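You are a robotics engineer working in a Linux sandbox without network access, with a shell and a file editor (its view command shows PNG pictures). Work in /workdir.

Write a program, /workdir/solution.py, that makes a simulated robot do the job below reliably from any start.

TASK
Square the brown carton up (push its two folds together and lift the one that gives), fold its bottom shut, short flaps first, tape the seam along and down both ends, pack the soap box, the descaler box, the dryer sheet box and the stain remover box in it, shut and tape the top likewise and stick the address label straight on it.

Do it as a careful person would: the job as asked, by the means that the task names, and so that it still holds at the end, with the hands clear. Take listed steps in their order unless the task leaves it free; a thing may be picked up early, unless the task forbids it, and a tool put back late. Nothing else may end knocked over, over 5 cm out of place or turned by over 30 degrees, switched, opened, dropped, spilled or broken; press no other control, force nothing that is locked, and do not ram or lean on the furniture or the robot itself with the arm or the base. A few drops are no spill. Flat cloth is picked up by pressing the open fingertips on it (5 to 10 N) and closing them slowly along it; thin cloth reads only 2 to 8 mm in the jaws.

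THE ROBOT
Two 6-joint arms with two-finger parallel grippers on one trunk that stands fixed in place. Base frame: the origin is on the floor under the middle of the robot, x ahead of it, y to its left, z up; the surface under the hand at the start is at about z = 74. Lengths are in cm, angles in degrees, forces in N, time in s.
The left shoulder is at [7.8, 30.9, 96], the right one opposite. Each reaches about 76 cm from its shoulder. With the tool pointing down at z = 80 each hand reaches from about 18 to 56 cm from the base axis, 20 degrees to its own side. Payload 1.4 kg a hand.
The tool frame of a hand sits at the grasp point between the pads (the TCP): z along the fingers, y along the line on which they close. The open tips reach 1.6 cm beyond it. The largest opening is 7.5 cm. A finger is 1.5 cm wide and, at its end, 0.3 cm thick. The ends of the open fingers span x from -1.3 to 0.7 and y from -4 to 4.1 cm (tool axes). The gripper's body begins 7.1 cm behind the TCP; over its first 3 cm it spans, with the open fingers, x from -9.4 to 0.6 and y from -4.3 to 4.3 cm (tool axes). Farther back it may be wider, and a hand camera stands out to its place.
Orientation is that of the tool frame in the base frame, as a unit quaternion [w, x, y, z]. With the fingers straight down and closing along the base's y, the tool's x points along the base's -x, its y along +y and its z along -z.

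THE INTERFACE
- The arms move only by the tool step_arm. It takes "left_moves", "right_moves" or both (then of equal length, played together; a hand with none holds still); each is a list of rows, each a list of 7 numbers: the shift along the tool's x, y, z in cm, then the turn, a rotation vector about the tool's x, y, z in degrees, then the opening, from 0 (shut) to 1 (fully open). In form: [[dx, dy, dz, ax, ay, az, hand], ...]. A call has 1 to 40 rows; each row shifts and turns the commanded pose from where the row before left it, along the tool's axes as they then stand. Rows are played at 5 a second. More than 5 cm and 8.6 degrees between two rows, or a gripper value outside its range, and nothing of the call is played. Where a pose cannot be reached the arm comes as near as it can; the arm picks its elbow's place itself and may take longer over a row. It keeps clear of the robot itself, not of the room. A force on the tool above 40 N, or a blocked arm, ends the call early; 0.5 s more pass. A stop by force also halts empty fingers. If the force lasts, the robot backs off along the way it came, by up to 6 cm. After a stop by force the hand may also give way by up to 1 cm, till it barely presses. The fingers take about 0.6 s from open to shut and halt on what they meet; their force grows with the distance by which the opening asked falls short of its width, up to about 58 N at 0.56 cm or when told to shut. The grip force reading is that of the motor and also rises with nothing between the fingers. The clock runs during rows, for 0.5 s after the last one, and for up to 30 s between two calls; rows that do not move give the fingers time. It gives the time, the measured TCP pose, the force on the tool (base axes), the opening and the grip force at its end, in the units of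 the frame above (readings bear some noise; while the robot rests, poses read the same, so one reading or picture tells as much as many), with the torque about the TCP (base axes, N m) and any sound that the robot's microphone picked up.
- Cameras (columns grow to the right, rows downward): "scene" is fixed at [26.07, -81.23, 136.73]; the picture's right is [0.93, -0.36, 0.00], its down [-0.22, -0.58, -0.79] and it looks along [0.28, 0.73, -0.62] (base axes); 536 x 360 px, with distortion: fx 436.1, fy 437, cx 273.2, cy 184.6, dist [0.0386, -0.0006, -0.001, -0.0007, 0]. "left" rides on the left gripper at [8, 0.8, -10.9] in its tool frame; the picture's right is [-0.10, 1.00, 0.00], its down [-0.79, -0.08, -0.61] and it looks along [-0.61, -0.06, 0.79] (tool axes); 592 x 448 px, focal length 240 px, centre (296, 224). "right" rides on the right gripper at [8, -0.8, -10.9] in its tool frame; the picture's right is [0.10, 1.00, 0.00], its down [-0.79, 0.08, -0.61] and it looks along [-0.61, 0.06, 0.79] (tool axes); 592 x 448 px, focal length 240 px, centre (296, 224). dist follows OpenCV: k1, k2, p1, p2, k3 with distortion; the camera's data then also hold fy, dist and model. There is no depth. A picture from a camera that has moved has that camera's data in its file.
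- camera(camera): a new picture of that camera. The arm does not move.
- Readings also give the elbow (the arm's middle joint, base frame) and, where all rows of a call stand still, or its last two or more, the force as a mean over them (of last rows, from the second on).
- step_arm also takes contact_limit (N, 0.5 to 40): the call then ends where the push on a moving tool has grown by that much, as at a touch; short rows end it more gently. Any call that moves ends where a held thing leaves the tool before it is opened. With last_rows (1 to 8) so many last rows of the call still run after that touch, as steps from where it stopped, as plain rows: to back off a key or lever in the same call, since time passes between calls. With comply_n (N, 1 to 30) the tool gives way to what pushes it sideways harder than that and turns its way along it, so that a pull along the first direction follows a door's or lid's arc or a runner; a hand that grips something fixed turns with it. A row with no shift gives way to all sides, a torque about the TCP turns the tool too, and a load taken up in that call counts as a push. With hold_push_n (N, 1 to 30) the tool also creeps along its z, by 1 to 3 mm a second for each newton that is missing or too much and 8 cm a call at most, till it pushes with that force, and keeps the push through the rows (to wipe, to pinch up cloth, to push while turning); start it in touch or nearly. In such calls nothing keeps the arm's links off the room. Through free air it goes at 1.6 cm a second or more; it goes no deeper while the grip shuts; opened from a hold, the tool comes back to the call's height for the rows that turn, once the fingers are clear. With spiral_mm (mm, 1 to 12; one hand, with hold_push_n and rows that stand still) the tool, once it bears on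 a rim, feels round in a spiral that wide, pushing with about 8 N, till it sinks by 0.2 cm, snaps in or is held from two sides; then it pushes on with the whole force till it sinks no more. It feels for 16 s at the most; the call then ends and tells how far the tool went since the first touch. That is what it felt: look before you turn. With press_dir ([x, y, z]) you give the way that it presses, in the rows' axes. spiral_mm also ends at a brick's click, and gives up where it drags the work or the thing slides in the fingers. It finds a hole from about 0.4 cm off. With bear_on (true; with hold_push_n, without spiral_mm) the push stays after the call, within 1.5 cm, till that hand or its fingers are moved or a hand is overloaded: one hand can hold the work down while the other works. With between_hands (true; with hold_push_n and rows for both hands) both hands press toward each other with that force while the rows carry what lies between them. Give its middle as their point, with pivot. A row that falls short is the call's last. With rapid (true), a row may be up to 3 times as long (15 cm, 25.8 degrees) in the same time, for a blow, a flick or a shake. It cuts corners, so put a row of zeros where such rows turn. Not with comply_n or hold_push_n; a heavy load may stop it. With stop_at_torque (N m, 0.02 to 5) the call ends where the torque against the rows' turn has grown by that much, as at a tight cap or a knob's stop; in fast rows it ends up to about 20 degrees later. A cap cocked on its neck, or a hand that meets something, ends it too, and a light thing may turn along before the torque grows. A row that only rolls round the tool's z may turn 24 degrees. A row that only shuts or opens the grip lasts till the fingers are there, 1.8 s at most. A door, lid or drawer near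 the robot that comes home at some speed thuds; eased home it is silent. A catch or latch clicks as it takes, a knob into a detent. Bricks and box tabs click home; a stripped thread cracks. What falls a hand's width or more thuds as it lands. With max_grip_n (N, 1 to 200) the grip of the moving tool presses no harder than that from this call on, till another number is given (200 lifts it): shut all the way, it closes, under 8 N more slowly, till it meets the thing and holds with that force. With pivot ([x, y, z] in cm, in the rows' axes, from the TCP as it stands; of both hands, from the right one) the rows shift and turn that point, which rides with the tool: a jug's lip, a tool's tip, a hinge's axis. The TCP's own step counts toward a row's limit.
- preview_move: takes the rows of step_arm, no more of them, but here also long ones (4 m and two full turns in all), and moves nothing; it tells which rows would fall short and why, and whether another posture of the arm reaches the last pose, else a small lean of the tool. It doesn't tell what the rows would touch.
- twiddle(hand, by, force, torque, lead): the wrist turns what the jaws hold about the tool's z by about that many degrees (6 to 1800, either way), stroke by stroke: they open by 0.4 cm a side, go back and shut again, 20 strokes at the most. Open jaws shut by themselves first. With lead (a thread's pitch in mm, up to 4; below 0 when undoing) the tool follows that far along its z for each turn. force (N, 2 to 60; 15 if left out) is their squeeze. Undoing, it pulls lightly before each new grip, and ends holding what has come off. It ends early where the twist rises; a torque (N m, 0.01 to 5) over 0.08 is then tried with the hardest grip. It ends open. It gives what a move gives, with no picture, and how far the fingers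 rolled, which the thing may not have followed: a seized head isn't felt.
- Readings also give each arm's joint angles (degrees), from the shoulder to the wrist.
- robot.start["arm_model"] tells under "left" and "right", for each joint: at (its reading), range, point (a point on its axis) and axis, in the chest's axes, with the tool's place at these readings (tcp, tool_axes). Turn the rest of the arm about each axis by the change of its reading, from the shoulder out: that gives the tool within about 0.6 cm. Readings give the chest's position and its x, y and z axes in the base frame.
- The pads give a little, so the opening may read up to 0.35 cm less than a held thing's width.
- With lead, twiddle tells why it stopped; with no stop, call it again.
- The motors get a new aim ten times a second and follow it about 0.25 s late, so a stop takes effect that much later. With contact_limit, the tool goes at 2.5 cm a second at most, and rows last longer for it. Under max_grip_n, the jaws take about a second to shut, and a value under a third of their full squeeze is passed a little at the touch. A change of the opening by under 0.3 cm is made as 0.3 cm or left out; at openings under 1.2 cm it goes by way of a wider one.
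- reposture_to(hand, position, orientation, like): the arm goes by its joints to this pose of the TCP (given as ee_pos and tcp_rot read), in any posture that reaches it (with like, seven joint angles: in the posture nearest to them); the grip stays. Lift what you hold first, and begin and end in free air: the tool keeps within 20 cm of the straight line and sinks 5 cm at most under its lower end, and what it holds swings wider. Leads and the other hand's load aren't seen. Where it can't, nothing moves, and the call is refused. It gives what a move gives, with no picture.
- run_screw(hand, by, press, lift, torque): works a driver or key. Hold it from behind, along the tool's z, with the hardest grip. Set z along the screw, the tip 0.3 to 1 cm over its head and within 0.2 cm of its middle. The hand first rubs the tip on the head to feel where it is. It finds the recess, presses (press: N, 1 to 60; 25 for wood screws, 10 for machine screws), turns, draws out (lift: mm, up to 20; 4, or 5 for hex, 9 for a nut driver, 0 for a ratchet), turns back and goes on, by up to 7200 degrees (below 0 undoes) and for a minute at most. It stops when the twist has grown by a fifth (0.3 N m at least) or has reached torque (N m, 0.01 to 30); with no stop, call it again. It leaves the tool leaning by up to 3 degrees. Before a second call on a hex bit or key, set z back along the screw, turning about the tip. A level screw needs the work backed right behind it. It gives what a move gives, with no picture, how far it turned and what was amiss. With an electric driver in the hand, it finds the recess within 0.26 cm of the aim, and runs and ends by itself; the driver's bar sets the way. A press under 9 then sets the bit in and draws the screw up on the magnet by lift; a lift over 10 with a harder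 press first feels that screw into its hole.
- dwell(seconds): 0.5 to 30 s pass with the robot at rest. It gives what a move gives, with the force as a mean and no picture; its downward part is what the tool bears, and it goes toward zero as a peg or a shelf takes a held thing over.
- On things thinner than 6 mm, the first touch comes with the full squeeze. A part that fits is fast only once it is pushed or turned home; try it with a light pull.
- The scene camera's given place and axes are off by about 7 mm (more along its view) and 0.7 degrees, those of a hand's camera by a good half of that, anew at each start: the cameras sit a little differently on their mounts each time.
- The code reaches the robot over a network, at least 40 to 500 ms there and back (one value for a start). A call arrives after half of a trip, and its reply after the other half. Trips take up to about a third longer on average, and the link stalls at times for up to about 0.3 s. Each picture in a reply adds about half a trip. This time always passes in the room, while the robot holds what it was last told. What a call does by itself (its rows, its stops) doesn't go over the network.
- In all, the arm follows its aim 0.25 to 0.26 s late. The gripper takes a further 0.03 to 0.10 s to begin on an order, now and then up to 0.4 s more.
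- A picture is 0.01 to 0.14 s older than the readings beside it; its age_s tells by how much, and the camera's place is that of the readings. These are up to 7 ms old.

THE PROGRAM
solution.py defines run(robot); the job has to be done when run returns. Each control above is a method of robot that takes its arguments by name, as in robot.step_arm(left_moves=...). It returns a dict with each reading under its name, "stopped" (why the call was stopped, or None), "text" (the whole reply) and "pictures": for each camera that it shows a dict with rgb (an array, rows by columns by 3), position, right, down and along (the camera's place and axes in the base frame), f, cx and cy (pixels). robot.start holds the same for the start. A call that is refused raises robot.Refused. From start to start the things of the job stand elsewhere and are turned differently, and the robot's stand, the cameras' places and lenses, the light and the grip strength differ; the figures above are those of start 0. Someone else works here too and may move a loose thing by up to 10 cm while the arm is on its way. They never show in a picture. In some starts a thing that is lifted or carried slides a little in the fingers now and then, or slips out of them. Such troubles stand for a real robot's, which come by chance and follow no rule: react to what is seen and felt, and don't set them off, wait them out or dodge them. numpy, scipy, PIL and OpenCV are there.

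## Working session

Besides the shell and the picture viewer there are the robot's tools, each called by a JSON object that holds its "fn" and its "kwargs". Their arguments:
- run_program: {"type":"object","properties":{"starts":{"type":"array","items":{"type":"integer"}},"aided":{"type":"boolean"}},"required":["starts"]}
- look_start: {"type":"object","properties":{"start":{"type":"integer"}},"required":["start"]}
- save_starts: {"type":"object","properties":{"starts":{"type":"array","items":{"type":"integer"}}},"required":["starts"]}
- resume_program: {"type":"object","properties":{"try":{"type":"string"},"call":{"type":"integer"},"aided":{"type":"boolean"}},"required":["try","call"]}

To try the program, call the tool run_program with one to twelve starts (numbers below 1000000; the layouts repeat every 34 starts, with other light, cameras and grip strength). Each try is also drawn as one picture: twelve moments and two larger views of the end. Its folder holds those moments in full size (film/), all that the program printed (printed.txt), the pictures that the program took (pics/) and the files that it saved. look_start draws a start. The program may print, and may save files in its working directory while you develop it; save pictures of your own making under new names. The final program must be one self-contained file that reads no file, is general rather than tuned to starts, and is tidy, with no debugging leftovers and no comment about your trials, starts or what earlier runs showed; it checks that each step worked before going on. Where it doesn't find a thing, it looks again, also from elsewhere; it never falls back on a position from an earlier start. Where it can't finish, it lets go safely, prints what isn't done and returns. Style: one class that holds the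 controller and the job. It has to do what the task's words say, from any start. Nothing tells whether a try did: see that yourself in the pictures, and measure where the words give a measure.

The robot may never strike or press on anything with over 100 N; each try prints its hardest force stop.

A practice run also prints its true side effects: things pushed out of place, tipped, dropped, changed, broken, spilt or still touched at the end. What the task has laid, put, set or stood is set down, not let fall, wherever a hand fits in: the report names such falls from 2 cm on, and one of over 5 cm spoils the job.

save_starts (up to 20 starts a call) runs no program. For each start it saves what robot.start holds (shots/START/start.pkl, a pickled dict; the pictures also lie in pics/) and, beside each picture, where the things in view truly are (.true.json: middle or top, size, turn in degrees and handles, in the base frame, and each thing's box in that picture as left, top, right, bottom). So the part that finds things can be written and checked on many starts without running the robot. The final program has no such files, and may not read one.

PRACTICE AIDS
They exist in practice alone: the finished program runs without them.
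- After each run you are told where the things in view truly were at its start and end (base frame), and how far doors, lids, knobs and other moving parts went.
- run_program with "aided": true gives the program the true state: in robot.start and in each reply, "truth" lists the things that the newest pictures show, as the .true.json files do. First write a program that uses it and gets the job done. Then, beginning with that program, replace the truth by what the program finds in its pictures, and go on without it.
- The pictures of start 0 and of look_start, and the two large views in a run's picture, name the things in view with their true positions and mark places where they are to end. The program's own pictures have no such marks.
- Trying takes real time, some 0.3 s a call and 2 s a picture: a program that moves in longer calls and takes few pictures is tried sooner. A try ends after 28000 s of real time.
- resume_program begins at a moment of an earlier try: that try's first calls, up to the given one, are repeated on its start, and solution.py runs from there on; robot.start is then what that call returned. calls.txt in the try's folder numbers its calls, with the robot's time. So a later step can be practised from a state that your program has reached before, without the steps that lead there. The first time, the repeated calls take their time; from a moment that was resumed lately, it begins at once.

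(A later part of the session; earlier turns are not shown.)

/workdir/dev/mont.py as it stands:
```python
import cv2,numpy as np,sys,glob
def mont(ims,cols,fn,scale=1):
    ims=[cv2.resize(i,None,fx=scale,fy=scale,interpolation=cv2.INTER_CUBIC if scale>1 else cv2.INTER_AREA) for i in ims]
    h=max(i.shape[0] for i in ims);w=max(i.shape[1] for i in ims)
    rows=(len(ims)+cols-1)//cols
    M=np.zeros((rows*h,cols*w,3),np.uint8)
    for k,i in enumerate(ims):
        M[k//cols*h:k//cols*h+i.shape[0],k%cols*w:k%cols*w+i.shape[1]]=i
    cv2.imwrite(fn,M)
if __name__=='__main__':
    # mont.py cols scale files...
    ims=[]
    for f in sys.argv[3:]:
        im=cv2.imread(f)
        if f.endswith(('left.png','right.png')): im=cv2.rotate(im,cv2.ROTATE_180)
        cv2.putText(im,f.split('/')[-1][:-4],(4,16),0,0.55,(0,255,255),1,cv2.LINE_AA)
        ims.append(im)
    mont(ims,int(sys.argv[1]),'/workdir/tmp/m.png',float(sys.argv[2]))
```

```bash
cd /workdir; cat dev/harness.py; sed -n 1,135p src/d_vision.py; sed -n 325,359p src/d_vision.py
```

```text
"""Development harness: logging, checkpoints, truth in place of vision, mock robot."""
import sys,os,pickle,glob,time,traceback,inspect
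sys.path.insert(0,'/workdir/dev')
import job
from job import *
from scipy.optimize import least_squares
np.set_printoptions(precision=1,suppress=True,linewidth=220)
SKIP=('robot','reading','T','random')
import builtins
LOG=[None]
def print(*a):
    if LOG[0]: builtins.print(*a,file=LOG[0],flush=True)
    else: builtins.print(*a)
def carton_truth(T,lastn=None):
    M={'':(0,-7.6,0),'back wall':(0,7.6,0),'left wall':(10.65,0,0),'right wall':(-10.65,0,0)}
    for e,k in(('bottom',-1),('top',1)):
        M.update({f'front {e} flap':(0,-7.5,5.05*k),f'back {e} flap':(0,7.5,5.05*k),f'left {e} flap':(10.6,0,4.7*k),f'right {e} flap':(-10.6,0,4.7*k)})
    ns=[t['n'] for n,t in T.items() if n.startswith('brown carton') and 'inside' not in n]
    ok=[k for k in ns if ns.count(k)>=4]
    if not ok: return None
    nn=max(ok); a,b=[],[]
    for k,m in M.items():
        t=T.get(('brown carton '+k).strip())
        if t and t['n']>=nn: a.append(m); b.append(t['pivot'] if 'flap' in k else t['centre'])
    a,b=np.array(a),np.array(b); sh0=0
    for k,f in(('left wall',1),('right wall',1),('back wall',-1)):
        t=T.get('brown carton '+k)
        if t and t['n']>=nn: sh0=np.radians(t['now']-90)*f
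    def model(sh): q=a.copy(); q[:,0]+=a[:,1]*np.sin(sh); q[:,1]*=np.cos(sh); return q
    q=model(sh0); R0=Rotation.align_vectors(b-b.mean(0),q-q.mean(0))[0]
    res=lambda x:np.r_[(x[3:6]+Rotation.from_rotvec(x[:3]).apply(model(x[6]))-b).ravel(),(x[6]-sh0)*(30 if sh0 else .05)]
    x=least_squares(res,np.r_[R0.as_rotvec(),b.mean(0),sh0]).x; R=Rotation.from_rotvec(x[:3]).as_matrix()
    fl={''.join(w[0] if w!='bottom' else 'B' for w in n.split()[2:-1]):t['now'] for n,t in sorted(T.items()) if t['n']>=nn and n.endswith('flap')}
    return x[3:6],R,-np.degrees(x[6]),fl,nn
def flat_truth(T):
    """centre and heading of u (to the left) of the flat carton"""
    M={'':(0,7.5),'back wall':(0,-7.5),'left wall':(0,10.5),'right wall':(0,-10.5)}
    for e,k in(('bottom',-1),('top',1)):
        M.update({f'front {e} flap':(8.9*k,7.5),f'back {e} flap':(8.9*k,-7.5),f'left {e} flap':(8.5*k,10.5),f'right {e} flap':(8.5*k,-10.5)})
    a,b=[],[]
    for k,m in M.items():
        t=T.get(('brown carton '+k).strip())
        if t: a.append(complex(*m)); b.append(complex(*t['centre'][:2]))
    a,b=np.array(a),np.array(b); r=((b-b.mean())*np.conj(a-a.mean())).sum(); r/=abs(r); c=b.mean()-r*a.mean()
    return vec(c.real,c.imag,TABLE+0.5),np.degrees(np.angle(r))+90
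def thing_truth(T,name):
    if name=='carton': c,y=flat_truth(T); return vec(*c[:2],y)
    t=T.get({'gun':'red tape gun','label':'address label'}.get(name,name))
    if t is None: return np.full(3,np.nan)
    return vec(*(t['handles'][0]+rot(Z,t['yaw'])@ROLL if name=='gun' else t['centre'])[:2],t['yaw']+90*(name=='label'))
def belief(p,name):
    if name=='carton': return vec(*p.centre[:2],heading(p.axes[:,0]))
    if name=='gun': return p.gun.copy()
    if name=='label': c,y=p.label; return vec(*c[:2],y)
    c,R,_=p.obstacles[name]; return vec(*c[:2],heading(R[:,0]))
def thing_error(p,T,name):
    e=belief(p,name)-thing_truth(T,name); e[2]=wrap(e[2],180); return e
def survey_report(p,T):
    return ' '.join(f'{n[:4]}{thing_error(p,T,n)}' for n in('carton','gun','label',*BOXES))+f" edge {p.table_edge:.0f} back {p.obstacles['back'][0][0]-20:.0f} left {p.obstacles['left'][0][1]-20:.0f}"
class Proxy:
    def __init__(s,robot,n=0):
        s.r=robot; s.n=n; s.start=robot.start; s.T={}; s.Refused=robot.Refused; s.note(robot.start); s.mock=type(robot).__name__=='Mock'; s.t0=time.time()
    def note(s,r):
        for t in r.get('truth',[]): s.T[t['name']]=dict(t,n=s.n)
    def carton(s):
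        c=carton_truth(s.T)
        if c is None or c[4]!=s.n: return ''
        p,R,sk,fl,_=c
        return f' C{p} y{heading(R[:,0]):.0f} uz{np.degrees(np.arcsin(R[2,0])):.0f} w{heading((np.cross(R[:,0],Z)@R[:,2],R[2,2])):.0f} sk{sk:.0f} '+' '.join(f'{k}{v:.0f}' for k,v in fl.items() if abs(v)>2.5 and not 88.5<v<91.5)
    def where(s):
        return '/'.join(f'{f.function}:{f.lineno}' for f in inspect.stack(0)[2:] if f.filename.endswith('job.py') and f.function not in('play','move','run','<lambda>','work','follow'))[:60]
    def camera(s,camera):
        r=s.r.camera(camera=camera); s.n+=1; s.note(r)
        if not s.mock:
            with open('shots.pkl','ab') as o: pickle.dump(dict(n=s.n,camera=camera,where=s.where(),T=s.T,state=s.p.state(),reading={k:v for k,v in s.p.reading.items() if k not in('pictures','truth')},pic=r['pictures'][camera]),o)
        return r
    def reposture_to(s,**kw):
        r=s.r.reposture_to(**kw); s.n+=1; s.note(r); print(f"#{s.n} reposture {kw['hand']} moved {norm(vec(*r[kw['hand']+'_ee_pos'])-kw['position']):.1f} dt {r['t']-s.p.reading['t']:.1f}",r['stopped'] or '')
        return r
    def step_arm(s,**kw):
        p=s.p; warn=''; aim=dict(p.command)
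        for h in OTHER:
            P,R,g=aim[h]
            for row in kw.get(h+'_moves',[]): P,R,g=P+R@row[:3],R@spin(row[3:6]),row[6]
            aim[h]=(P,R,g)
        old_aim=p.command; p.command=aim
        try: return s.step2(kw)
        finally: p.command=old_aim
    def step2(s,kw):
        p=s.p; warn=''
        for h in OTHER:
            if h+'_moves' in kw:
                m=inverse(h,*p.command[h][:2])
                if m[1]<3: warn+=f' !!{h} margin {m[1]:.0f} {m[0]}'
                if s.mock:
                    c=p.clearance(h,m[0],p.command[h][2],ignore=list(p.obstacles)+['table'])
                    if c<0:
                        a,ra=p.balls(h,m[0],p.command[h][2]); b,rb=p.balls(OTHER[h],p.joints(OTHER[h]),p.command[OTHER[h]][2])
                        D=norm(a[:,None]-b[None])-ra[:,None]-rb; i,j=np.unravel_index(D.argmin(),D.shape)
                        warn+=f' !!{h} arms {D.min():.1f} ball {i}/{len(a)} {a[i]} vs {j}/{len(b)} trunk {min((box_distance(a,t)-ra).min() for t in TRUNK):.1f}'
        r=s.r.step_arm(**kw); s.n+=1; s.note(r); old=p.reading; p.reading=r
        o=f'#{s.n} {s.where()}'
        for h in OTHER:
            if h+'_moves' in kw: o+=f' {h[0].upper()}{p.tip(h)} e{norm(p.read_pose(h)[0]-p.command[h][0]):.1f} F{norm(p.force(h)):.0f} g{p.gap(h):.2f}'
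        extra={k:v for k,v in r.items() if not k.startswith(('left_','right_','chest')) and k not in('t','text','truth','pictures','arm_model','stops so far') and 'joints allow' not in k and v}
        for l in r['text'].split('\n'):
            if 'leant' in l: warn+=' !!'+l
        if 'label' in o and not s.mock:
            t=s.T['address label']; warn+=f" LAB{'?' if t['n']<s.n else ''}{vec(*t['centre'])} y{t['yaw']:.0f} t{t['tilt']} z{t['foot_top_z']} {t['size']}"
        if not s.mock:
            print(o+s.carton()+warn,str(extra)[:200] if extra else '')
            with open('log.pkl','ab') as f: pickle.dump((s.n,dict(p.command),p.errors.mean,{k:v for k,v in r.items() if k!='pictures'}),f)
        elif warn:
            key=s.where().split(':')[0]
            if key!=getattr(s,'lastkey',''): print(o+warn)
            s.lastkey=key
        return r
PUSH=job.pushing
class Mock:
    mock=True
    class Refused(Exception): pass
    def __init__(s,n):
        from viz import truth
        s.start=pickle.load(open(f'/workdir/shots/{n%34}/start.pkl','rb')); s.start['truth']=list(truth(n).values()); s.rows=0; s.layout=n%34; s.pushes=[]
        def spy(hand,p,axes,*a,**k):
            P,R=PUSH(hand,p,axes,*a,**k); pt=k.get('point',a[2] if len(a)>2 else TIP); s.pushes=s.pushes[-40:]+[(hand,P-R@pt,R,p-axes@pt,axes)]; return P,R
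        job.pushing=spy
    def step_arm(s,**k):
        r={a:b for a,b in s.start.items() if a not in('truth','pictures')}; r['stopped']=None; r['text']=''; r['heard']='rip'
        for h in OTHER:
            p,R,g=s.p.command[h]
            for hh,P1,R1,P0,R0 in s.pushes[::-1]:
                if hh==h and np.abs(R1-R).max()<1e-6 and norm(P1-p)<4: p,R=P0+p-P1,R0; break
            q=Rotation.from_matrix(R).as_quat(); r[h+'_ee_pos']=list(p); r[h+'_tcp_rot']=[q[3],*q[:3]]
            for row in k.get(h+'_moves',[]):
                assert norm(row[:3])<=5 and norm(row[3:6])<=8.6,row
        s.rows+=max(len(k.get(h+'_moves',[])) for h in OTHER)
        return r
    def camera(s,camera): return {'pictures':s.start['pictures']}
class Dev(Packer):
    """truth in place of vision"""
    def __init__(s,robot,load=None):
        px=Proxy(robot); px.p=s
        if px.mock: robot.p=s
        else:
            LOG[0]=open('log.txt','w')
            if not load: pickle.dump({k:v for k,v in robot.start.items()},open('start.pkl','wb'))
        Packer.__init__(s,px)
        if load:
            d=pickle.load(open(load,'rb')); px.n=d.pop('n'); T=d.pop('T'); px.T={**T,**{k:dict(v,n=px.n) for k,v in px.T.items()}} if not px.mock else T
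            r=d.pop('reading'); s.__dict__.update(d); s.on_table=np.float32(s.on_table); s.misses=Counter(s.misses)
            if px.mock or 'left_ee_pos' not in s.reading: s.reading=r
    def state(s): return {k:v for k,v in s.__dict__.items() if k not in SKIP}
    def save(s,name):
        if s.robot.mock: return
        pickle.dump(dict(s.state(),n=s.robot.n,T=s.robot.T,reading={k:v for k,v in s.reading.items() if k!='pictures'}),open(f'{name}.pkl','wb')); print('CKPT',name,'call',s.robot.n)
    def shoot(s,*cams):
        for c in cams: s.robot.camera(camera=c)
    def true_carton(s):
        p,R,sk,fl,n=carton_truth(s.robot.T)
        if n<s.robot.n-3: print('   stale truth',n)
        for flip in (np.diag([1,1,1]),np.diag([1,-1,-1]),np.diag([-1,-1,1]),np.diag([-1,1,-1])):
            if np.trace(s.axes.T@R@flip)>2: break
        R=R@flip
        return p,heading(R[:,0]),sk*(-flip[0,0]*flip[1,1])
    def trust(s,fit,least):
        s.q=fit.found if fit else 0; return Packer.trust(s,fit,least)
    def fit_carton(s,*a,**k):
        f=Packer.fit_carton(s,*a,**k); s.q=f.found; s.flaps_seen=f.values[4:]
        if f.found<0.6: print('   low carton fit q%.2f'%f.found,f.values)
        return f
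    def report_carton(s,before):
        p,yaw,sk=s.true_carton(); print('   saw carton: moved',s.centre-before,'err',s.centre-p,'yaw %.1f skew %.1f'%(wrap(heading(s.axes[:,0])-yaw),s.skew-sk),'flaps',s.flaps_seen,'q%.2f'%s.q)
    def see_carton(s,hands=(LEFT,RIGHT),skews=(0,),flaps=None,views=None):
        if s.robot.mock:
            for h in hands*(views is None): s.go_and_look(h)
            return []
        b=s.centre; v=Packer.see_carton(s,hands,skews,flaps,views); s.report_carton(b); return v
    def see_how_it_lies(s):
        if s.robot.mock: return s.see_carton()
        b=s.centre; Packer.see_how_it_lies(s); s.report_carton(b)
    def tape_found(s,*a): return vec((1,1,1),(0,0,0)) if s.robot.mock else Packer.tape_found(s,*a)
    def see_seam(s):
        if s.robot.mock: s.set_carton(upper=SHUT); return True
        b=s.centre; r=Packer.see_seam(s); s.report_carton(b); return r
    def glance(s,*c):
        if s.robot.mock: return True
        b=s.centre; r=Packer.glance(s,*c)
        if s.skew>70: print('   saw folds',r,thing_error(s,s.robot.T,'carton'),'q%.2f'%s.q,'offsets',s.errors.mean[:12])
        else: s.report_carton(b)
        return r
    def checked(s,name,f,*a):
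        if s.robot.mock: return
        b=belief(s,name); f(s,*a); print('   saw',name,'moved',belief(s,name)-b,'err',thing_error(s,s.robot.T,name),'q%.2f'%s.q)
    def see_inside(s,view,name): return [0.5,0,0,0] if s.robot.mock else Packer.see_inside(s,view,name)
    def see_label(s): s.checked('label',Packer.see_label)
    def see_gun(s): s.checked('gun',Packer.see_gun)
    def see_box(s,hand,name): s.checked(name,Packer.see_box,hand,name)
    def look(s,*c):
        return [None]*len(c) if s.robot.mock else Packer.look(s,*c)
    def feel_table(s,h):
        if not s.robot.mock: Packer.feel_table(s,h)
    def survey(s):
        T=s.robot.T
        if not s.robot.mock:
            Packer.survey(s); print('  ',survey_report(s,s.robot.T)); print('   spot',vec(*s.spot),'gun',s.gun,'flat',s.centre,'%.0f'%heading(s.axes[:,0]),'offsets',s.errors.mean[:12]); return
        s.look_round(); c,yaw=flat_truth(T); s.set_carton(c,rot(Z,yaw)@rot(X,-90),FLAT_SKEW,OPEN,OPEN)
        w=pickle.load(open('/workdir/dev/world.pkl','rb'))[s.robot.r.layout]; s.table_edge=5*round(w['edge']/5); g=w['gun']
        if s.robot.r.layout in (23,33): s.table_edge=20
        hy=T['pump housing']['centre'][1] if 'pump housing' in T else {2:56,3:56,16:56,23:36,24:56,25:41,29:46,30:41}[s.robot.r.layout]
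        if g[1]>0 or g[2]>35: g=vec(s.table_edge+16,hy-101,10)
        s.set_gun(*(vec(g[0],g[1],0)+rot(Z,g[2])@ROLL)[:2],g[2])
        s.obstacles['back']=(vec(s.table_edge+64,0,TABLE),np.eye(3),vec(20,100,27)); s.obstacles['left']=(vec(s.table_edge+30,min(50,hy-6)+20,TABLE),np.eye(3),vec(30,20,7))
        s.on_table=np.float32((GRID[...,0]>s.table_edge)&(GRID[...,1]>s.gun[1]-16)); s.gun_home=s.gun; s.choose_spot(); print('   edge',s.table_edge,'spot',vec(*s.spot),'gun',s.gun,'flat',s.centre,'%.0f'%heading(s.axes[:,0]))
        for n in BOXES: s.set_box(n,T[n]['centre'],T[n]['yaw'])
        s.set_label(*thing_truth(T,'label'))
    def gap(s,h):
        if not s.robot.mock: return Packer.gap(s,h)
        f=inspect.stack(0)[1].function
        return 2.2 if 'gun' in f else BOXES[inspect.stack(0)[1].frame.f_locals['name']][1] if 'box' in f else 0.3
    def rate(s,hand,options,poses,*a,**k):
        c,o=Packer.rate(s,hand,options,poses,*a,**k); s.chosen_cost=c; fs=[f.function for f in inspect.stack(0)[1:4]]
        if not {'grasp_cost','cost','square_up'}&set(fs[:2]) and (s.verbose or c>4): print('   chose',*fs[:2],hand,'cost %.1f'%c,'base',[round(float(c),2) for c,x in options if x is o])
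        return c,o
    def see_label_on_lid(s): return s.robot.mock or Packer.see_label_on_lid(s)
    def slide_flat_carton(s):
        b=belief(s,'carton')
        if s.robot.mock:
            goal=[]; tk=s.take_carton_pose
            s.find_flat_carton=lambda v: tk(*inspect.stack(0)[1].frame.f_locals['goal'],FLAT_SKEW)
        r=Packer.slide_flat_carton(s); print('   slid',r,b,'->',belief(s,'carton'),'cost now %.1f'%s.plan_squaring()[0],'' if s.robot.mock else thing_truth(s.robot.T,'carton')); return r
    def pinches(s,h): return s.robot.mock or Packer.pinches(s,h)
    verbose=False
    def far_flap_angle(s): return Packer.far_flap_angle(s)
    def trace(s,t):
        if not s.robot.mock or 'TROUBLE' in t or 'gun way' in t: print('      ',t)
    def move_box(s,hand,name,places):
        a=s.obstacles[name][0]; r=Packer.move_box(s,hand,name,places); (s.robot.mock and s.chosen_cost<2) or print('   moved',name[:4],hand[0],a[:2],'->',s.obstacles[name][0][:2],len(places),'c%.1f'%s.chosen_cost); return r
def stages(p,names,a=0,b=99):
    for i,n in list(enumerate(names))[a:b]:
        p.save(n+'2'*(n in names[:i]))
        if not p.robot.mock: print('==',n)
        try: getattr(p,n)()
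        except RuntimeError as e:
            print('FAILED',n,e); p.robot.mock or builtins.print('FAILED',n,e); return False
    p.save('end'); return True
ALL=['survey','clear_space','square_up','bring_to_work_spot','stand_up','fold_flaps','turn_for_taping','fold_near_flap','shut_far_flap','tape','turn_over','pack','fold_flaps','turn_for_taping','fold_near_flap','shut_far_flap','tape','label_carton','nothing','return_gun']
def _see_roller(s):
    if s.robot.mock: return 0
    d=Packer.see_roller(s); T=s.robot.T; MID=vec(9.4,1.7)
    try:
        c,R,*_=carton_truth(T); G=rot(Z,heading(R[:,0]) if sin(heading(R[:,0]))>0 else heading(-R[:,0])); t=T['red tape gun']
        h,m=(G.T@(vec(*x)-c) for x in (t['handles'][0],t['centre']))
        print('   roller true v %.1f seen v %.1f'%(m[1]+(m-h)[1]*1.4,(s.tip(RIGHT,s.roller)-s.centre)@s.axes[:,1]+d))
    except Exception as e: print('   no truth',e)
    return d
Dev.see_roller=_see_roller
Dev.nothing=lambda s:None

    # ------------------------------------------------------------------ looking

    def view(self, camera, picture):
        """A picture with its colours, its camera and the part of it that the robot leaves open."""
        logs = np.log(cv2.GaussianBlur(np.asarray(picture['rgb'], np.float32), (0, 0), 0.7) + 6)
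        view = SimpleNamespace(
            camera=camera, light=logs.mean(-1), evidence={}, position=vec(*picture['position']),
            axes=np.column_stack([picture['right'], picture['down'], picture['along']]),
            focal=vec(picture['f'], picture.get('fy', picture['f'])), middle=vec(picture['cx'], picture['cy']) - 0.5,
            bulge=picture.get('dist', [0])[0], links=np.zeros((6, 30)), play=np.repeat((0.05, 0.03), 3))
        view.pivot = view.position
        if camera != 'scene':
            tcp, axes = self.read_pose(camera)
            view.pivot, view.play = tcp, np.repeat((0.4, 0.15), 3)
            view.links[:, OFFSETS[camera]] = jacobian(camera, inverse(camera, tcp, axes)[0])
        swing = np.radians(np.cross(view.axes.T, view.pivot - view.position).T)
        view.links[:, MOUNTS[camera]] = np.block([[view.axes, np.zeros((3, 3))], [swing, view.axes]])
        view.nudge = view.links @ self.errors.mean

        solids = []
        for hand in OTHER:
            tcp, axes = self.pose(hand)
            if hand == camera:
                finger = FINGER + Y * self.gap(hand) / 2
                solids += [tcp + part @ axes.T for part in (finger, finger * vec(1, -1, 1), PALM)]
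                continue
            for centre, radius in zip(*self.balls(hand, inverse(hand, tcp, axes)[0], self.gap(hand) / 7.5)):
                if (centre - view.position) @ view.axes[:, 2] > radius:
                    solids.append(centre + (radius + 1) * RING @ view.axes.T)
        view.open = 1 - cv2.dilate(cover(view, solids), np.ones((9, 9)))
        view.past_carton = 1 - cover(view, [block(*self.obstacles['carton'])] if self.skew < FLAT_SKEW else [])
        self.balance_colours(view, logs[..., [0, 2]] - logs[..., 1:2])
        return view

    def balance_colours(self, view, tint):
        """Take out the camera's colour cast, which the grey robot tells roughly and the table closely."""
        robot = tint[(view.open < 0.5) & (view.light > 3)]
        cast = self.casts.get(view.camera, np.median(robot, 0) if len(robot) > 2000 else 0)
        table = project(view, GRID[22:52, 17:108].reshape(-1, 3))
        samples = np.column_stack([sample(np.ascontiguousarray(plane), table) for plane in (tint[..., 0], tint[..., 1], view.light)])
        for spread in (0.13, 0.11, 0.08):
            samples = samples[(norm(samples[:, :2] - TABLE_TINT - cast) < spread) & (samples[:, 2] > 3.8)]
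            if len(samples) > 200 and view.camera not in self.casts:
                cast = np.median(samples[:, :2], 0) - TABLE_TINT
        if len(samples) > 200:
            self.casts[view.camera] = cast
        view.level = np.median(samples[:, 2]) if len(samples) > 30 else 4.75
        view.saturation, view.hue = norm(tint - cast), heading(np.moveaxis(tint - cast, -1, 0))

    def look(self, *cameras):
        return [self.view(camera, self.robot.camera(camera=camera)['pictures'][camera]) for camera in cameras]

    def go_and_look(self, hand, attempt=0, tilt=45, distance=22, height=101):
        """Bring a free hand to where its camera sees its own end of the carton; each attempt tries another side."""
        target = self.centre
        facing = (heading(self.axes[:, 0]) - 40 if hand == RIGHT else heading(target - MOUNT[hand]) - 15) + (0, -25, 20)[attempt % 3]
        options = [(0.05 * abs(turn) + 0.1 * abs(nearer),
                    (vec(*target[:2], height) - rot(Z, facing + turn) @ X * (distance - nearer), down(facing + turn, tilt - nearer)))
                   for turn in range(-60, 61, 15) for nearer in (0, 6, -6, -12)]
        pose = self.rate(hand, options, lambda pose: [(*pose, 1)], room=3)[1]
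        if pose is not None and norm(self.tip(hand) - pose[0]) > 2:
            self.travel(hand, *pose, 1)

    def look_round(self, attempt=0):
        """Pictures of the whole table, from both hands and from the scene camera; later attempts also look down on its front edge."""
        views, stations = [], [({RIGHT: -45, LEFT: 3}, 30, 103, 24), ({LEFT: 24, RIGHT: -18}, 32.3, 103, 38)]
        self.free_hands(LEFT, RIGHT)
        for places, x, z, tilt in stations + [({RIGHT: -40, LEFT: 12}, 23, 100, 8)] * (attempt > 0):
            for hand, y in places.items():
                y += (0, 7, -7)[attempt % 3]
                self.travel(hand, vec(x + 3 * attempt, y, z), down((y - MOUNT[hand][1]) / 4, tilt), 1)
            views += self.look(LEFT, RIGHT, 'scene')
        return views

    def trust(self, fit, least):
        """Whether enough of a fit's outline was found. A good fit also tells how the cameras sit."""
        if fit and fit.found > CLEAR:
            self.learn(*fit.lesson)
        return bool(fit) and fit.found > least

    def seek(self, views, colour, shapes, height, side, yaws):
        """Find a thing anywhere on the table: the best fit of its shapes round the patches of its colour."""
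        def patches(view, colour, width):
            picture = (share(view, colour) * in_sight(view, colour)).astype(np.float32)
            return cv2.GaussianBlur(sample(picture, project(view, GRID + Z * height)), (0, 0), width)

        maps = [patches(view, colour, side / 2.5) for view in views]
        if colour in COMPANIONS:
            maps = [np.sqrt(own * patches(view, COMPANIONS[colour], 4)) for own, view in zip(maps, views)]
        density, fits = np.mean(maps, 0) * self.on_table, []
        for attempt in range(4):
            cell = np.unravel_index(density.argmax(), density.shape)
            if density[cell] < 0.01 or any(fit.found > 0.6 for fit in fits):
                break
            density = density * (norm(GRID - GRID[cell]) > side + 1)
            for variant, shape in enumerate(shapes):
                fits.append(locate(views, self.errors, colour, shape, [vec(*GRID[cell][:2], yaw) for yaw in yaws], (5, 5, 20), min(10, side)))
                fits[-1].variant = variant
        return max(fits, key=lambda fit: fit.found, default=None)

    def find(self, what, views, *wanted, least=0.4):
        """Seek a thing in these pictures and then in new ones, from other places."""
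        for attempt in range(3):
            fit = self.seek(views if views and not attempt else self.look_round(attempt), *wanted)
            if fit and fit.doubt[2] < 8 and self.trust(fit, least):
                self.vague[what] = fit.found < CLEAR
                return fit
        raise RuntimeError(f'the {what} was not found')

    def find_flat_carton(self, views=None):
        self.set_carton(vec(45, 0, 0), rot(Z, 90) @ rot(X, -90), FLAT_SKEW, OPEN, OPEN)
        shape = [lambda values: self.carton_shape((*values, FLAT_SKEW, 0, 0))]
        self.take_carton_pose(*self.find('flat carton', views, 'carton', shape, 0.5, 18, range(40, 141, 10), least=0.55).values, FLAT_SKEW)

    def find_gun(self, views=None):
        """Seek the gun in these pictures or, to begin with, from above the right part of the table."""
        if not views:
            self.set_gun(*self.gun)
            self.free_hands(RIGHT)
            self.travel(RIGHT, vec(36, self.gun_home[1] / 2 - 24, 102), down(-8, 22), 1)
        self.set_gun(*self.find('tape gun', views or self.look(RIGHT, 'scene'), 'gun', [gun_shape], 5, 6, range(-30, 330, 10), least=0.5).values)

    def find_box(self, name, views=None):
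        sizes = [BOXES[name][order] for order in ([[0, 1, 2]] if views else [[0, 1, 2], [0, 2, 1], [1, 2, 0]])]
        fit = self.find(name, views, name, [lying(size) for size in sizes], 2, 5, range(0, 180, 20), least=0.45)
        self.set_box(name, fit.values, fit.values[2], sizes[fit.variant])

    def find_label(self, views=None):
        self.set_label(*self.find('label', views, 'label', [label_shape], LABEL_HEIGHT, 7, range(-45, 46, 15)).values)

    def bare_table(self, views):
        return np.max([sample(evidence(view, 'table'), project(view, GRID)) for view in views], 0) > 0.5

    def survey(self):
                              for view in views], 0)
        self.trace(f'label white {white:.0f} of {seen:.0f}')
        return white > 0.3 * seen

    def see_again(self, hand, colour, shape, values, least):
        """Place and heading of a thing that the hand is about to take, or None if it is not there."""
        views = self.look(hand, 'scene')
        for radius, turns in ((3, (0,)), (12, range(-45, 46, 15))):
            fit = locate(views, self.errors, colour, shape, [vec(*values) + turn * Z for turn in turns], (3, 3, 15), radius)
            as_expected = norm(fit.values[:2] - values[:2]) < 1.5
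            if fit.doubt[:2].max() < 1 and self.trust(fit, least - 0.07 * as_expected):
                return fit.values
        return None

    def see_gun(self):
        values = self.see_again(RIGHT, 'gun', gun_shape, self.gun, 0.5)
        if values is None:
            self.find_gun()
        else:
            self.set_gun(*values)

    def see_box(self, hand, name):
        centre, axes, _ = self.obstacles[name]
        values = self.see_again(hand, name, lying(self.sizes[name]), (*centre[:2], heading(axes[:, 0])), 0.38)
        if values is None:
            self.find_box(name)
        else:
            self.set_box(name, values, values[2])

    def see_label(self):
        values = self.see_again(LEFT, 'label', label_shape, (*self.label[0][:2], self.label[1]), 0.45)
        if values is None:
            self.find_label()
        else:
            self.set_label(*values)
```

```bash
cd /workdir; ls runs/113_start2015/pics | grep png | tr '\n' ' '; cat dev/upic.py; ls runs | tail -40 | tr '\n' ' '; grep -n "gun" src/b_vision.py
```

```text
000_left.png 000_right.png 000_scene.png 003_left.png 005_right.png 006_scene.png 009_left.png 010_right.png 012_scene.png 016_left.png 017_scene.png 040_scene.png 041_left.png 042_right.png 046_left.png 047_right.png 049_scene.png 066_scene.png 067_left.png 068_right.png 082_scene.png 083_left.png 084_right.png 099_scene.png 100_left.png 101_right.png 111_scene.png 112_left.png 113_right.png 123_scene.png 124_left.png 150_left.png 151_right.png 152_scene.png 175_scene.png 176_right.png 203_right.png 204_scene.png 214_right.png 215_scene.png 228_right.png 229_scene.png 233_right.png 234_scene.png 237_left.png 238_right.png 239_scene.png 242_left.png 243_right.png 244_scene.png 247_left.png 248_right.png 249_scene.png 252_scene.png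 253_left.png 254_right.png 267_scene.png 268_left.png 269_right.png 271_scene.png 272_left.png 273_right.png 276_scene.png 277_left.png 278_right.png 291_scene.png 292_left.png 293_right.png 295_scene.png 296_left.png 297_right.png 299_scene.png 300_left.png 301_right.png 303_right.png 304_scene.png 307_left.png 308_right.png 309_scene.png 312_left.png 313_right.png 314_scene.png 317_left.png 318_right.png 319_scene.png 322_scene.png 323_left.png 324_right.png 337_scene.png 338_left.png 339_right.png 342_scene.png 343_left.png 344_right.png 347_scene.png 348_left.png 349_right.png 352_scene.png 353_left.png 354_right.png 367_scene.png 368_left.png 369_right.png 371_right.png 372_scene.png 375_left.png 376_right.png 377_scene.png 380_left.png 381_right.png 382_scene.png 385_left.png 386_right.png 387_scene.png 390_scene.png 391_left.png 392_right.png 394_scene.png 395_left.png 396_right.png 408_scene.png 409_left.png 410_right.png 412_scene.png 413_left.png 414_right.png 417_scene.png 418_left.png 419_right.png 431_scene.png 432_left.png 433_right.png 435_right.png 436_scene.png 439_left.png 440_right.png 441_scene.png 444_left.png 445_right.png 446_scene.png 449_left.png 450_right.png 451_scene.png 454_scene.png 455_left.png 456_right.png 468_scene.png 469_left.png 470_right.png 472_scene.png 473_left.png 474_right.png 477_scene.png 478_left.png 479_right.png 491_scene.png 492_left.png 493_right.png 495_scene.png 496_left.png 497_right.png 499_scene.png 500_left.png 501_right.png 503_right.png 504_scene.png 507_scene.png 508_left.png 509_right.png 521_scene.png 522_left.png 523_right.png 525_scene.png 526_left.png 527_right.png 529_scene.png 530_left.png 531_right.png 543_scene.png 544_left.png 545_right.png 547_right.png 548_scene.png 551_left.png 552_right.png 553_scene.png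 556_left.png 557_right.png 558_scene.png 561_left.png 562_right.png 563_scene.png 566_scene.png 567_left.png 568_right.png 580_scene.png 581_left.png 582_right.png 584_scene.png 585_left.png 586_right.png 589_scene.png 590_left.png 591_right.png 603_scene.png 604_left.png 605_right.png 607_right.png 608_scene.png 611_left.png 612_right.png 613_scene.png 616_left.png 617_right.png 618_scene.png 621_left.png 622_right.png 623_scene.png 626_scene.png 627_left.png 628_right.png 640_scene.png 641_left.png 642_right.png 644_scene.png 645_left.png 646_right.png 649_scene.png 650_left.png 651_right.png 663_scene.png 664_left.png 665_right.png """dev/upic.py cols scale RUN name ... : montage of a plain run's pictures (name = 250_left)"""
import sys,cv2; sys.path.insert(0,'/workdir/dev')
from mont import mont
import glob
ims=[]
for n in sys.argv[4:]:
    f=sorted(glob.glob(f'/workdir/runs/{sys.argv[3]}/pics/{n}*.png'))[0]
    im=cv2.imread(f)
    if 'scene' not in f: im=cv2.rotate(im,cv2.ROTATE_180)
    cv2.putText(im,f.split('/')[-1][:-4],(4,16),0,0.55,(0,255,255),1,cv2.LINE_AA); ims.append(im)
mont(ims,int(sys.argv[1]),'/workdir/tmp/m.png',float(sys.argv[2]))
102_start438 102_start439 102_start440 102_start441 103_start441 104_start441 105_start441 106_start2000 106_start2001 106_start2002 106_start2003 106_start2004 106_start2005 106_start2006 106_start2007 106_start2008 106_start2009 106_start2010 106_start2011 107_start2005 107_start2006 107_start2009 108_start2009 109_start2006 110_start2005 111_start2005 112_start2007 113_start2012 113_start2013 113_start2014 113_start2015 113_start2016 113_start2017 113_start2018 113_start2019 113_start2020 113_start2021 113_start2022 113_start2023 114_start2015 4:COLOURS = {'carton': (-55, 19, 0.25), 'tape': (-58, 16, 0.75), 'gun': (-8,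 17, 0.5), 'table': (145, 30, 0.12),
7:COMPANIONS = {'label': 'feeder', 'gun': 'tape'}  # the colour that goes with a thing's own
200:def gun_shape(values):
201:    """The tape gun's red parts, its handle and the hub of its roll, from the roll's place and the heading."""
```

```bash
cd /workdir; ls -la runs/114_start2015 | head -40; cat runs/114_start2015/solution.py | head -30; cat runs/114_start2015/printed.txt | head; tail -30 runs/114_start2015/log.txt | cut -c1-220; python dev/upic.py 3 0.8 113_start2015 228_r 229_s 237_l 238_r 247_l 248_r
```

```text
total 1536
drwxr-xr-x   4 agent agent    4096 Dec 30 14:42 .
drwxr-xr-x 215 agent agent   12288 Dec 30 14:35 ..
-rw-r--r--   1 agent agent    3794 Jan  1  1970 calls.txt
drwxr-xr-x   2 agent agent    4096 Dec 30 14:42 film
-rw-r--r--   1 agent agent 1535490 Jan  1  1970 film.png
drwxr-xr-x   2 agent agent    4096 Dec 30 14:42 pics
-rw-r--r--   1 agent agent     307 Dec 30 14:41 printed.txt
-rw-r--r--   1 agent agent     309 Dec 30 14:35 solution.py
def run(robot):
    print('\n'.join(l for l in robot.start['text'].split('\n') if 'reach' in l or 'pos' in l or 'rot' in l or 'stop' in l or 'heard' in l))
    robot.dwell(seconds=2)
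    for c in ('scene','right'):
        for t in robot.camera(camera=c)['truth']:
            if 'gun' in t['name']: print(t)
left_ee_pos: [41.21, -14.27, 95.14]
left_tcp_rot: [0.373, 0.371, 0.839, -0.138]
right_ee_pos: [54.88, -28.28, 113.68]
right_tcp_rot: [0.598, -0.412, 0.684, -0.064]
chest position: [-0.01, -0.02, 96.01]
stopped in row 20 (right hand): the held thing left the tool; the commanded pose is now the measured onetail: cannot open 'runs/114_start2015/log.txt' for reading: No such file or directory
```

View /workdir/tmp/m.png

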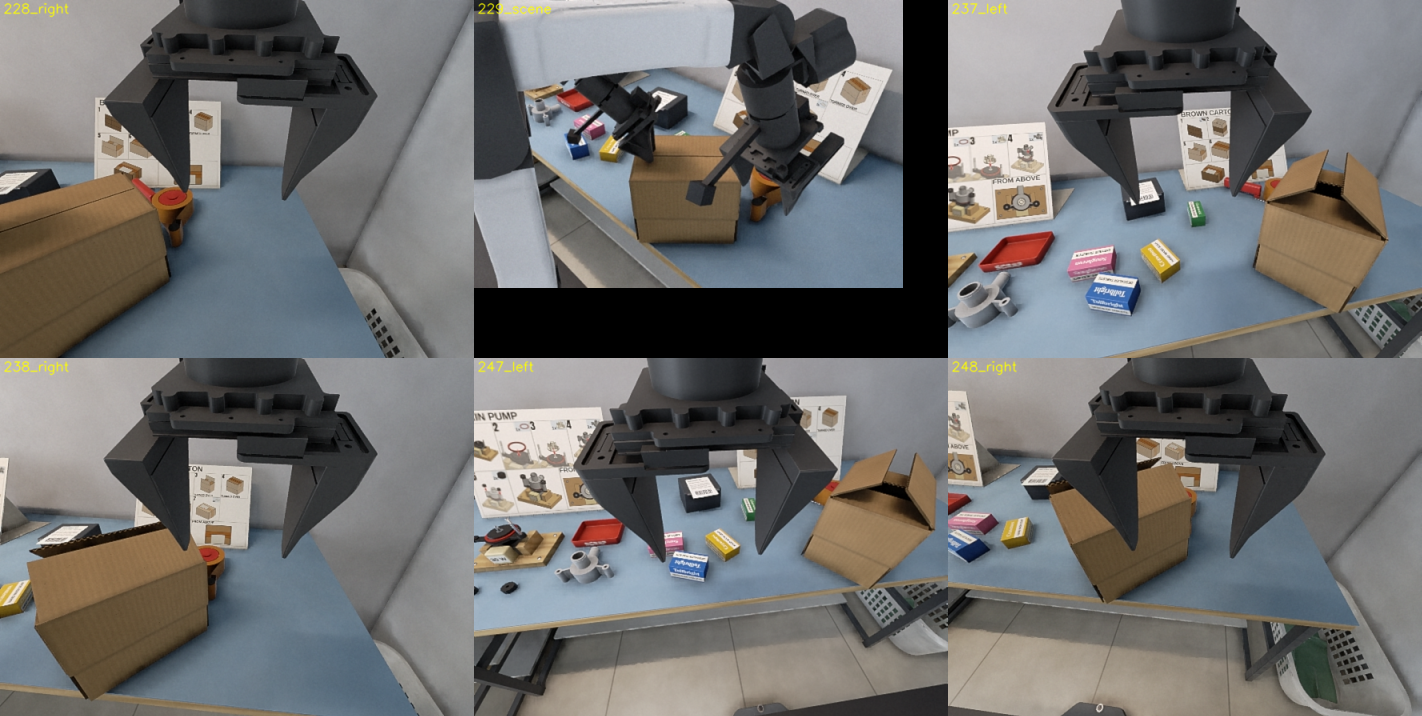

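```bash
cd /workdir; for f in runs/*/log.txt; do d=$(dirname $f); n=$(grep -c "held thing left" $f); g=$(grep "held thing left" $f | grep -E "gun|tape_seam|roll" | cut -c1-150); if [ -n "$g" ]; then echo "$d  $(grep -E 'FAILED' $f | cut -c1-80) last: $(grep CKPT $f | tail -1)"; echo "$g"; fi; done | tail -80; echo; ls -d runs/*/log.txt | wc -l; grep -l "CKPT tape " runs/*/log.txt | wc -l
```

```text
runs/073_start3  FAILED tape_seam the right arm was stopped on its way last: CKPT tape_seam call 122
#137 travel:540/tape_seam:1257 R[ 54.8 -39.2 122.4] e0.2 F2 g0.00 C[ 42.2 -20.1  86.6] y128 uz0 w-90 sk0 bB36 fB44 lB87 rB86 {'stopped': 'stopped in r
runs/075_start1  FAILED tape the tape gun was not found last: CKPT tape call 180
#199 travel:565/tape_seam:1419/tape:1404 R[ 43.  -62.3 100.5] e32.2 F0 g0.00 C[ 41.3 -18.5  86.6] y134 uz0 w-90 sk1 bB76 fB77 {'stopped': 'stopped in 
runs/075_start3  FAILED tape the tape does not cover the seam and both ends last: CKPT tape call 139
#156 travel:565/tape_seam:1419/tape:1404 R[ 49.4 -49.5  92.6] e23.9 F0 g0.00 C[ 43.2 -18.8  86.6] y131 uz-0 w-90 sk2 bB76 fB77 {'stopped': 'stopped in
runs/079_start1  FAILED tape the carton is not standing as it should last: CKPT tape2 call 495
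#505 travel:591/take_gun:1467/tape_seam:1522/tape:1506 R[ 46.1 -45.1  82.4] e22.3 F1 g0.00 C[ 41.7 -19.6  79.2] y129 uz0 w90 sk0 bt80 ft77 {'stopped':
runs/081_start11  FAILED tape the tape gun was not found last: CKPT tape call 167
#232 travel:610/put_gun_down:1493/tape_seam:1566/tape:1526 R[ 51.2 -50.   94.2] e13.9 F1 g0.00 C[ 44.5 -20.   86.6] y138 uz-0 w-90 sk1  {'stopped': 's
runs/082_start19  FAILED tape the right hand cannot reach the side of the carton last: CKPT tape2 call 475
#545 bring_gun:1486/take_gun:1506/tape_seam:1573/tape:1554 R[ 51.6 -47.3  79.1] e0.6 F1 g0.00 C[ 43.4 -19.7  79.2] y132 uz0 w90 sk-1  {'stopped': 'sto
#560 take_gun:1510/tape_seam:1573/tape:1554 R[ 52.6 -47.6  81.4] e0.8 F1 g0.00 C[ 43.4 -19.7  79.2] y132 uz0 w90 sk-1  {'stopped': 'stopped in row 2 (
runs/092_start350  FAILED tape the tape does not cover the seam and both ends last: CKPT tape call 179
#198 travel:618/take_gun:1625/tape_seam:1698/tape:1679 R[ 51.1 -35.8  95.3] e20.2 F1 g0.00 C[ 42.  -21.3  86.6] y127 uz-0 w-90 sk-0 bB73 fB77 {'stoppe
runs/092_start353  FAILED tape the tape does not cover the seam and both ends last: CKPT tape2 call 542
#553 travel:618/take_gun:1625/tape_seam:1698/tape:1679 R[ 47.1 -42.3  81.5] e29.5 F1 g0.00 C[ 42.  -20.6  79.2] y128 uz0 w90 sk-1 bt81 ft79 {'stopped'
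runs/097_start350  FAILED tape the tape does not cover the seam and both ends last: CKPT tape call 179
#198 travel:631/take_gun:1665/tape_seam:1764/tape:1745 R[ 52.2 -34.8  94.9] e20.5 F0 g0.00 C[ 41.9 -21.2  86.6] y127 uz-0 w-90 sk-0 bB73 fB77 {'stoppe
#425 bring_gun:1634/take_gun:1660/tape_seam:1764/tape:1745 R[ 47.2 -49.5  79.2] e0.4 F3 g0.00 C[ 47.2 -19.9  86.6] y157 uz-0 w-90 sk0  {'stopped': 'st
runs/102_start425  FAILED tape the tape does not cover the seam and both ends last: CKPT tape call 168
#193 roll:1717/tape_seam:1784/tape:1755 R[ 55.1 -32.  109.6] e0.9 F1 g0.00 C[ 43.8 -20.9  86.6] y130 uz-0 w-90 sk-1 bB73 fB79 {'stopped': 'stopped in 

107
64
```

```bash
cd /workdir; sed -n 1,203p src/b_vision.py
```

```text
# Colours as (hue, its spread, least saturation) of the logarithms of red and of blue over green.
COLOURS = {'carton': (-55, 19, 0.25), 'tape': (-58, 16, 0.75), 'gun': (-8, 17, 0.5), 'table': (145, 30, 0.12),
           'soap box': (-84, 11, 0.35), 'descaler box': (143, 25, 0.42),
           'dryer sheet box': (30, 20, 0.22), 'stain remover box': (-152, 25, 0.25)}
COMPANIONS = {'label': 'feeder', 'gun': 'tape'}  # the colour that goes with a thing's own
DISC = cv2.getStructuringElement(cv2.MORPH_ELLIPSE, (5, 5))
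TABLE_TINT = vec(-0.16, 0.11)
CLEAR = 0.7  # share of its outline from which a fit is good enough to learn from
CORNERS = vec(*[(x, y, z) for x in (-1, 1) for y in (-1, 1) for z in (-1, 1)])
RING = np.column_stack([cos(np.arange(0, 360, 24)), sin(np.arange(0, 360, 24)), np.zeros(15)])
FINGER = vec((0.6, 0, 1.6), (-1, 0, 1.6), (-1, 0.3, 1.6), (0.6, 0, -7.1), (0.6, 3, -5.8), (0.6, 3, -7.1), (-9, 0, -6.3))
PALM = vec(-4.4, 0, -10) + CORNERS * vec(5, 4.6, 3.3)


def ramp(value, middle, width):
    return np.clip((value - middle) / width + 0.5, 0, 1)


def project(view, points, nudge=None):
    """Pixels of points; the nudge is how far the camera is turned about its pivot and shifted."""
    nudge = view.nudge if nudge is None else nudge
    local = ((points - view.pivot - nudge[3:]) @ spin(nudge[:3]) + view.pivot - view.position) @ view.axes
    xy = local[..., :2] / np.maximum(local[..., 2:], 0.5)
    return xy * (1 + view.bulge * np.minimum((xy**2).sum(-1, keepdims=True), 1)) * view.focal + view.middle


def sample(image, pixels):
    """The image's values at these pixels, zero outside of it."""
    flat = np.clip(pixels, -9, 2000).reshape(-1, 1, 2).astype(np.float32)
    parts = [cv2.remap(image, flat[i:i + 30000], None, cv2.INTER_LINEAR) for i in range(0, len(flat), 30000)]
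    return np.concatenate(parts or [np.zeros(0)]).reshape(pixels.shape[:-1])


def cover(view, solids):
    """Mask of what these convex solids hide."""
    mask = np.zeros(view.light.shape, np.float32)
    for solid in solids:
        hull = cv2.convexHull(project(view, solid).astype(np.float32))
        cv2.fillConvexPoly(mask, np.round(hull * 8).astype(np.int32), 1, shift=3)
    return mask


def share(view, colour):
    """How much each pixel has of this colour."""
    if colour == 'label':
        return ramp(view.light - view.level, 0.1, 0.3) * (1 - ramp(view.saturation, 0.15, 0.06))
    if colour == 'feeder':
        return 1 - ramp(view.light - view.level, -0.6, 0.3)
    hue, spread, least = COLOURS[colour]
    return ramp(view.saturation, least, 0.35 * least) * (1 - ramp(np.abs(wrap(view.hue - hue)), spread, 8))


def in_sight(view, colour):
    """Where in the picture neither the robot nor the carton hides things of this colour."""
    return view.open if colour == 'carton' else view.open * view.past_carton


def evidence(view, colour):
    """Picture that is 1 on things of this colour, -1 on others and 0 where it cannot be told."""
    if colour not in view.evidence:
        own, coloured = share(view, colour), ramp(view.saturation, 0.27, 0.1)
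        other = np.maximum(coloured, share(view, 'table'))
        if colour not in BOXES:
            other = np.maximum(other, ramp(view.light, 4.4, 0.2))
        if colour == 'table':
            own = own * (1 - share(view, 'descaler box')) * (1 - share(view, 'feeder'))
        telling = (own - other * (1 - own)) * ramp(view.light, 2.6, 0.3) if colour in COLOURS else 2 * own - 1
        if colour in BOXES:  # they have white bands and lettering
            telling = (telling + 0.7 * (1 - other) * (1 - own) * ramp(view.light - view.level, -1, 0.3)).astype(np.float32)
            telling = cv2.morphologyEx(cv2.morphologyEx(telling, cv2.MORPH_CLOSE, DISC), cv2.MORPH_OPEN, DISC)
        view.evidence[colour] = (telling * in_sight(view, colour)).astype(np.float32)
    return view.evidence[colour]


def outline(view, solids, spacing=5):
    """Points on the silhouette of convex solids, as weights of their corners, and its outward normals."""
    corners = np.vstack(solids)
    pixels, ahead = project(view, corners), (corners - view.position) @ view.axes[:, 2] > 2
    weights, normals, first = [np.zeros((0, len(corners)))], [np.zeros((0, 2))], 0
    for solid in solids:
        hull = first + cv2.convexHull(pixels[first:first + len(solid)].astype(np.float32), returnPoints=False)[:, 0]
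        first += len(solid)
        for a, b in zip(hull, np.roll(hull, -1)):
            edge = pixels[b] - pixels[a]
            if ahead[a] and ahead[b] and norm(edge) > 2:
                count = int(np.clip(norm(edge) / spacing, 1, 30))
                t = (np.arange(count) + 0.5) / count
                weights.append(np.zeros((count, len(corners))))
                weights[-1][:, a], weights[-1][:, b] = 1 - t, t
                normals.append(np.tile(vec(edge[1], -edge[0]) / norm(edge), (count, 1)))
    weights, normals = np.vstack(weights), np.vstack(normals)
    outside = sample(cover(view, solids), project(view, weights @ corners) + 2.5 * normals) < 0.5
    return weights[outside], normals[outside]


def match_edges(view, colour, solids, reach):
    """For points of the silhouette that are in sight: weights, normals, where the edge was found and how plain it is."""
    weights, normals = outline(view, solids)
    pixels, steps = project(view, weights @ np.vstack(solids)), np.arange(-reach - 3, reach + 3.1, 0.5)
    profiles = sample(evidence(view, colour), pixels[:, None] + normals[:, None] * steps[:, None])
    windows, taper = np.lib.stride_tricks.sliding_window_view(profiles, 13, axis=1), vec(1, 2, 3, 3, 3, 2) / 14
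    inside, outside = windows[..., :6] @ taper, -windows[..., :6:-1] @ taper
    plain = np.minimum(inside, outside)
    best = (inside + outside + plain - 0.2 * np.abs(steps[6:-6]) / reach).argmax(1)
    seen = np.abs(profiles[:, 2 * reach - 1:2 * reach + 14]).mean(1) > 0.45
    plain = plain[np.arange(len(best)), best]
    keep = seen | (plain > 0.3)
    return weights[keep], normals[keep], (pixels + normals * steps[6 + best, None])[keep], plain[keep]


def search(view, colour, shapes, shifts):
    """How much of the picture each of the shapes, moved by each of the shifts, explains."""
    picture, scores, longest = cv2.blur(evidence(view, colour), (3, 3)), np.zeros((len(shapes), len(shifts))), 1
    for score, solids in zip(scores, shapes):
        weights, normals = outline(view, solids, 8)
        if len(weights) >= 6:
            points, longest = weights @ np.vstack(solids), max(longest, len(weights))
            pixels = project(view, points + shifts[:, None])
            margin = np.clip(0.9 * view.focal[0] / norm(points.mean(0) - view.position), 2.5, 7) * normals
            inside, outside = sample(picture, pixels - margin), sample(picture, pixels + margin)
            score += (inside - 0.7 * outside * np.maximum(inside, 0.3)).sum(1) / 1.7
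    return scores / longest


def filling(views, colour, solids):
    """The share of the solids' silhouettes that has this colour."""
    masks = [cover(view, solids) * in_sight(view, colour) for view in views]
    return sum((mask * share(view, colour)).sum() for mask, view in zip(masks, views)) / max(1, sum(mask.sum() for mask in masks))


def locate(views, errors, colour, shape, guesses, leeway, radius):
    """Fit a shape to its outline in several pictures, each of whose cameras may be a little off.

    shape(values) gives convex solids; the first two values are its place, which is sought within the
    radius round each guess. The result has the values, the cameras' nudges and the share of the outline found.
    """
    links, play = np.vstack([view.links for view in views]), np.concatenate([view.play for view in views])
    nudges, spread = links @ errors.mean, links @ errors.spread @ links.T + np.diag(play**2)
    steps = np.linspace(-radius, radius, 2 * min(radius, 8) + 1)
    shifts = vec(*[(x, y, 0) for x in steps for y in steps])
    near, best = [], None
    for view, nudge, variance in zip(views, nudges.reshape(-1, 6), np.diag(spread).reshape(-1, 6)):
        view.nudge = nudge
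        sway = np.radians(np.sqrt(variance[:3].max())) * norm(vec(*guesses[0][:2], TABLE) - view.pivot)
        near.append(norm(shifts[:, None] - shifts) < min(1 + 3 * sway, 7))
    shapes = [shape(guess) for guess in guesses]
    for guess, scores in zip(guesses, np.stack([search(view, colour, shapes, shifts) for view in views], 1) - 0.004 * norm(shifts)):
        total = sum(np.where(close, np.maximum(score, 0), 0).max(1) + 0.2 * score for score, close in zip(scores, near))
        if best is None or total.max() > best[0]:
            best = (total.max(), guess, total.argmax(), scores)
    _, start, index, scores = best
    own = [np.where(close[index], score, -9).argmax() if score[close[index]].max() > 0.15 else index for score, close in zip(scores, near)]
    count, fitted = len(start), [SimpleNamespace(**vars(view)) for view in views]
    state = prior = np.r_[start[:2] + shifts[index, :2], start[2:], nudges]
    firmness = block_diag(np.diag(1 / vec(*leeway)**2), np.linalg.inv(spread))
    for turn, reach in enumerate((7, 7, 5, 3, 3, 2)):
        solids = shape(state[:count])
        matches = [match_edges(view, colour, [solid + (shifts[i] - shifts[index]) * (turn == 0) for solid in solids], reach)
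                   for view, i in zip(fitted, own)]

        def misfit(values, corners=np.vstack(solids)):
            return np.concatenate([((project(view, weights @ corners, nudge) - found) * normals).sum(1) for view, nudge,
                                   (weights, normals, found, _) in zip(views, values[count:].reshape(-1, 6), matches)])

        trust = np.concatenate([ramp(plain, 0.35, 0.3) / (1 + len(plain) / 25) for *_, plain in matches])
        misses, probes = misfit(state), state + 0.01 * np.eye(len(state))
        slopes = (np.column_stack([misfit(probe, np.vstack(shape(probe[:count]))) for probe in probes[:count]]
                                  + [misfit(probe) for probe in probes[count:]]) - misses[:, None]) / 0.01
        step = 0 * state
        for scale in ((30, 8, 3) if turn == 0 else (reach, reach / 2, reach / 2)):
            weighted = slopes.T * trust / (1 + ((misses + slopes @ step) / scale)**2)
            normal = weighted @ slopes + firmness
            step = np.linalg.solve(normal, firmness @ (prior - state) - weighted @ misses)
        state = state + step
        for view, nudge in zip(fitted, state[count:].reshape(-1, 6)):
            view.nudge = nudge
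    plain, covariance = np.concatenate([plain for *_, plain in matches]), np.linalg.inv(normal)
    found = ((plain > 0.25) & (np.abs(misses + slopes @ step) < 1.8)).sum() / (len(plain) + 5)
    if colour in BOXES:  # the white on another box can give much the same outline
        found *= min(1, filling(fitted, colour, shape(state[:count])) / 0.15)
    return SimpleNamespace(values=state[:count], doubt=np.sqrt(np.diag(covariance))[:count], views=fitted, found=found,
                           lesson=(links, play, state[count:], covariance[count:, count:]))


def block(centre, axes, half):
    return centre + (CORNERS * half) @ axes.T


def lying(size, height=TABLE):
    """Shape of a block on the table, from its place and heading."""
    return lambda values: [block(vec(*values[:2], height + size[2] / 2), rot(Z, values[2]), size / 2)]


def label_shape(values):
    return lying(LABEL, TABLE + LABEL_HEIGHT)(values)


def gun_shape(values):
    """The tape gun's red parts, its handle and the hub of its roll, from the roll's place and the heading."""
    roll, axes = vec(*values[:2], TABLE + GUN_HEIGHT), rot(Z, values[2])
    return [block(roll + axes @ (HANDLE[0] - ROLL), axes, HANDLE[1]), roll + HUB[0] * Z + HUB[1] * RING]
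```

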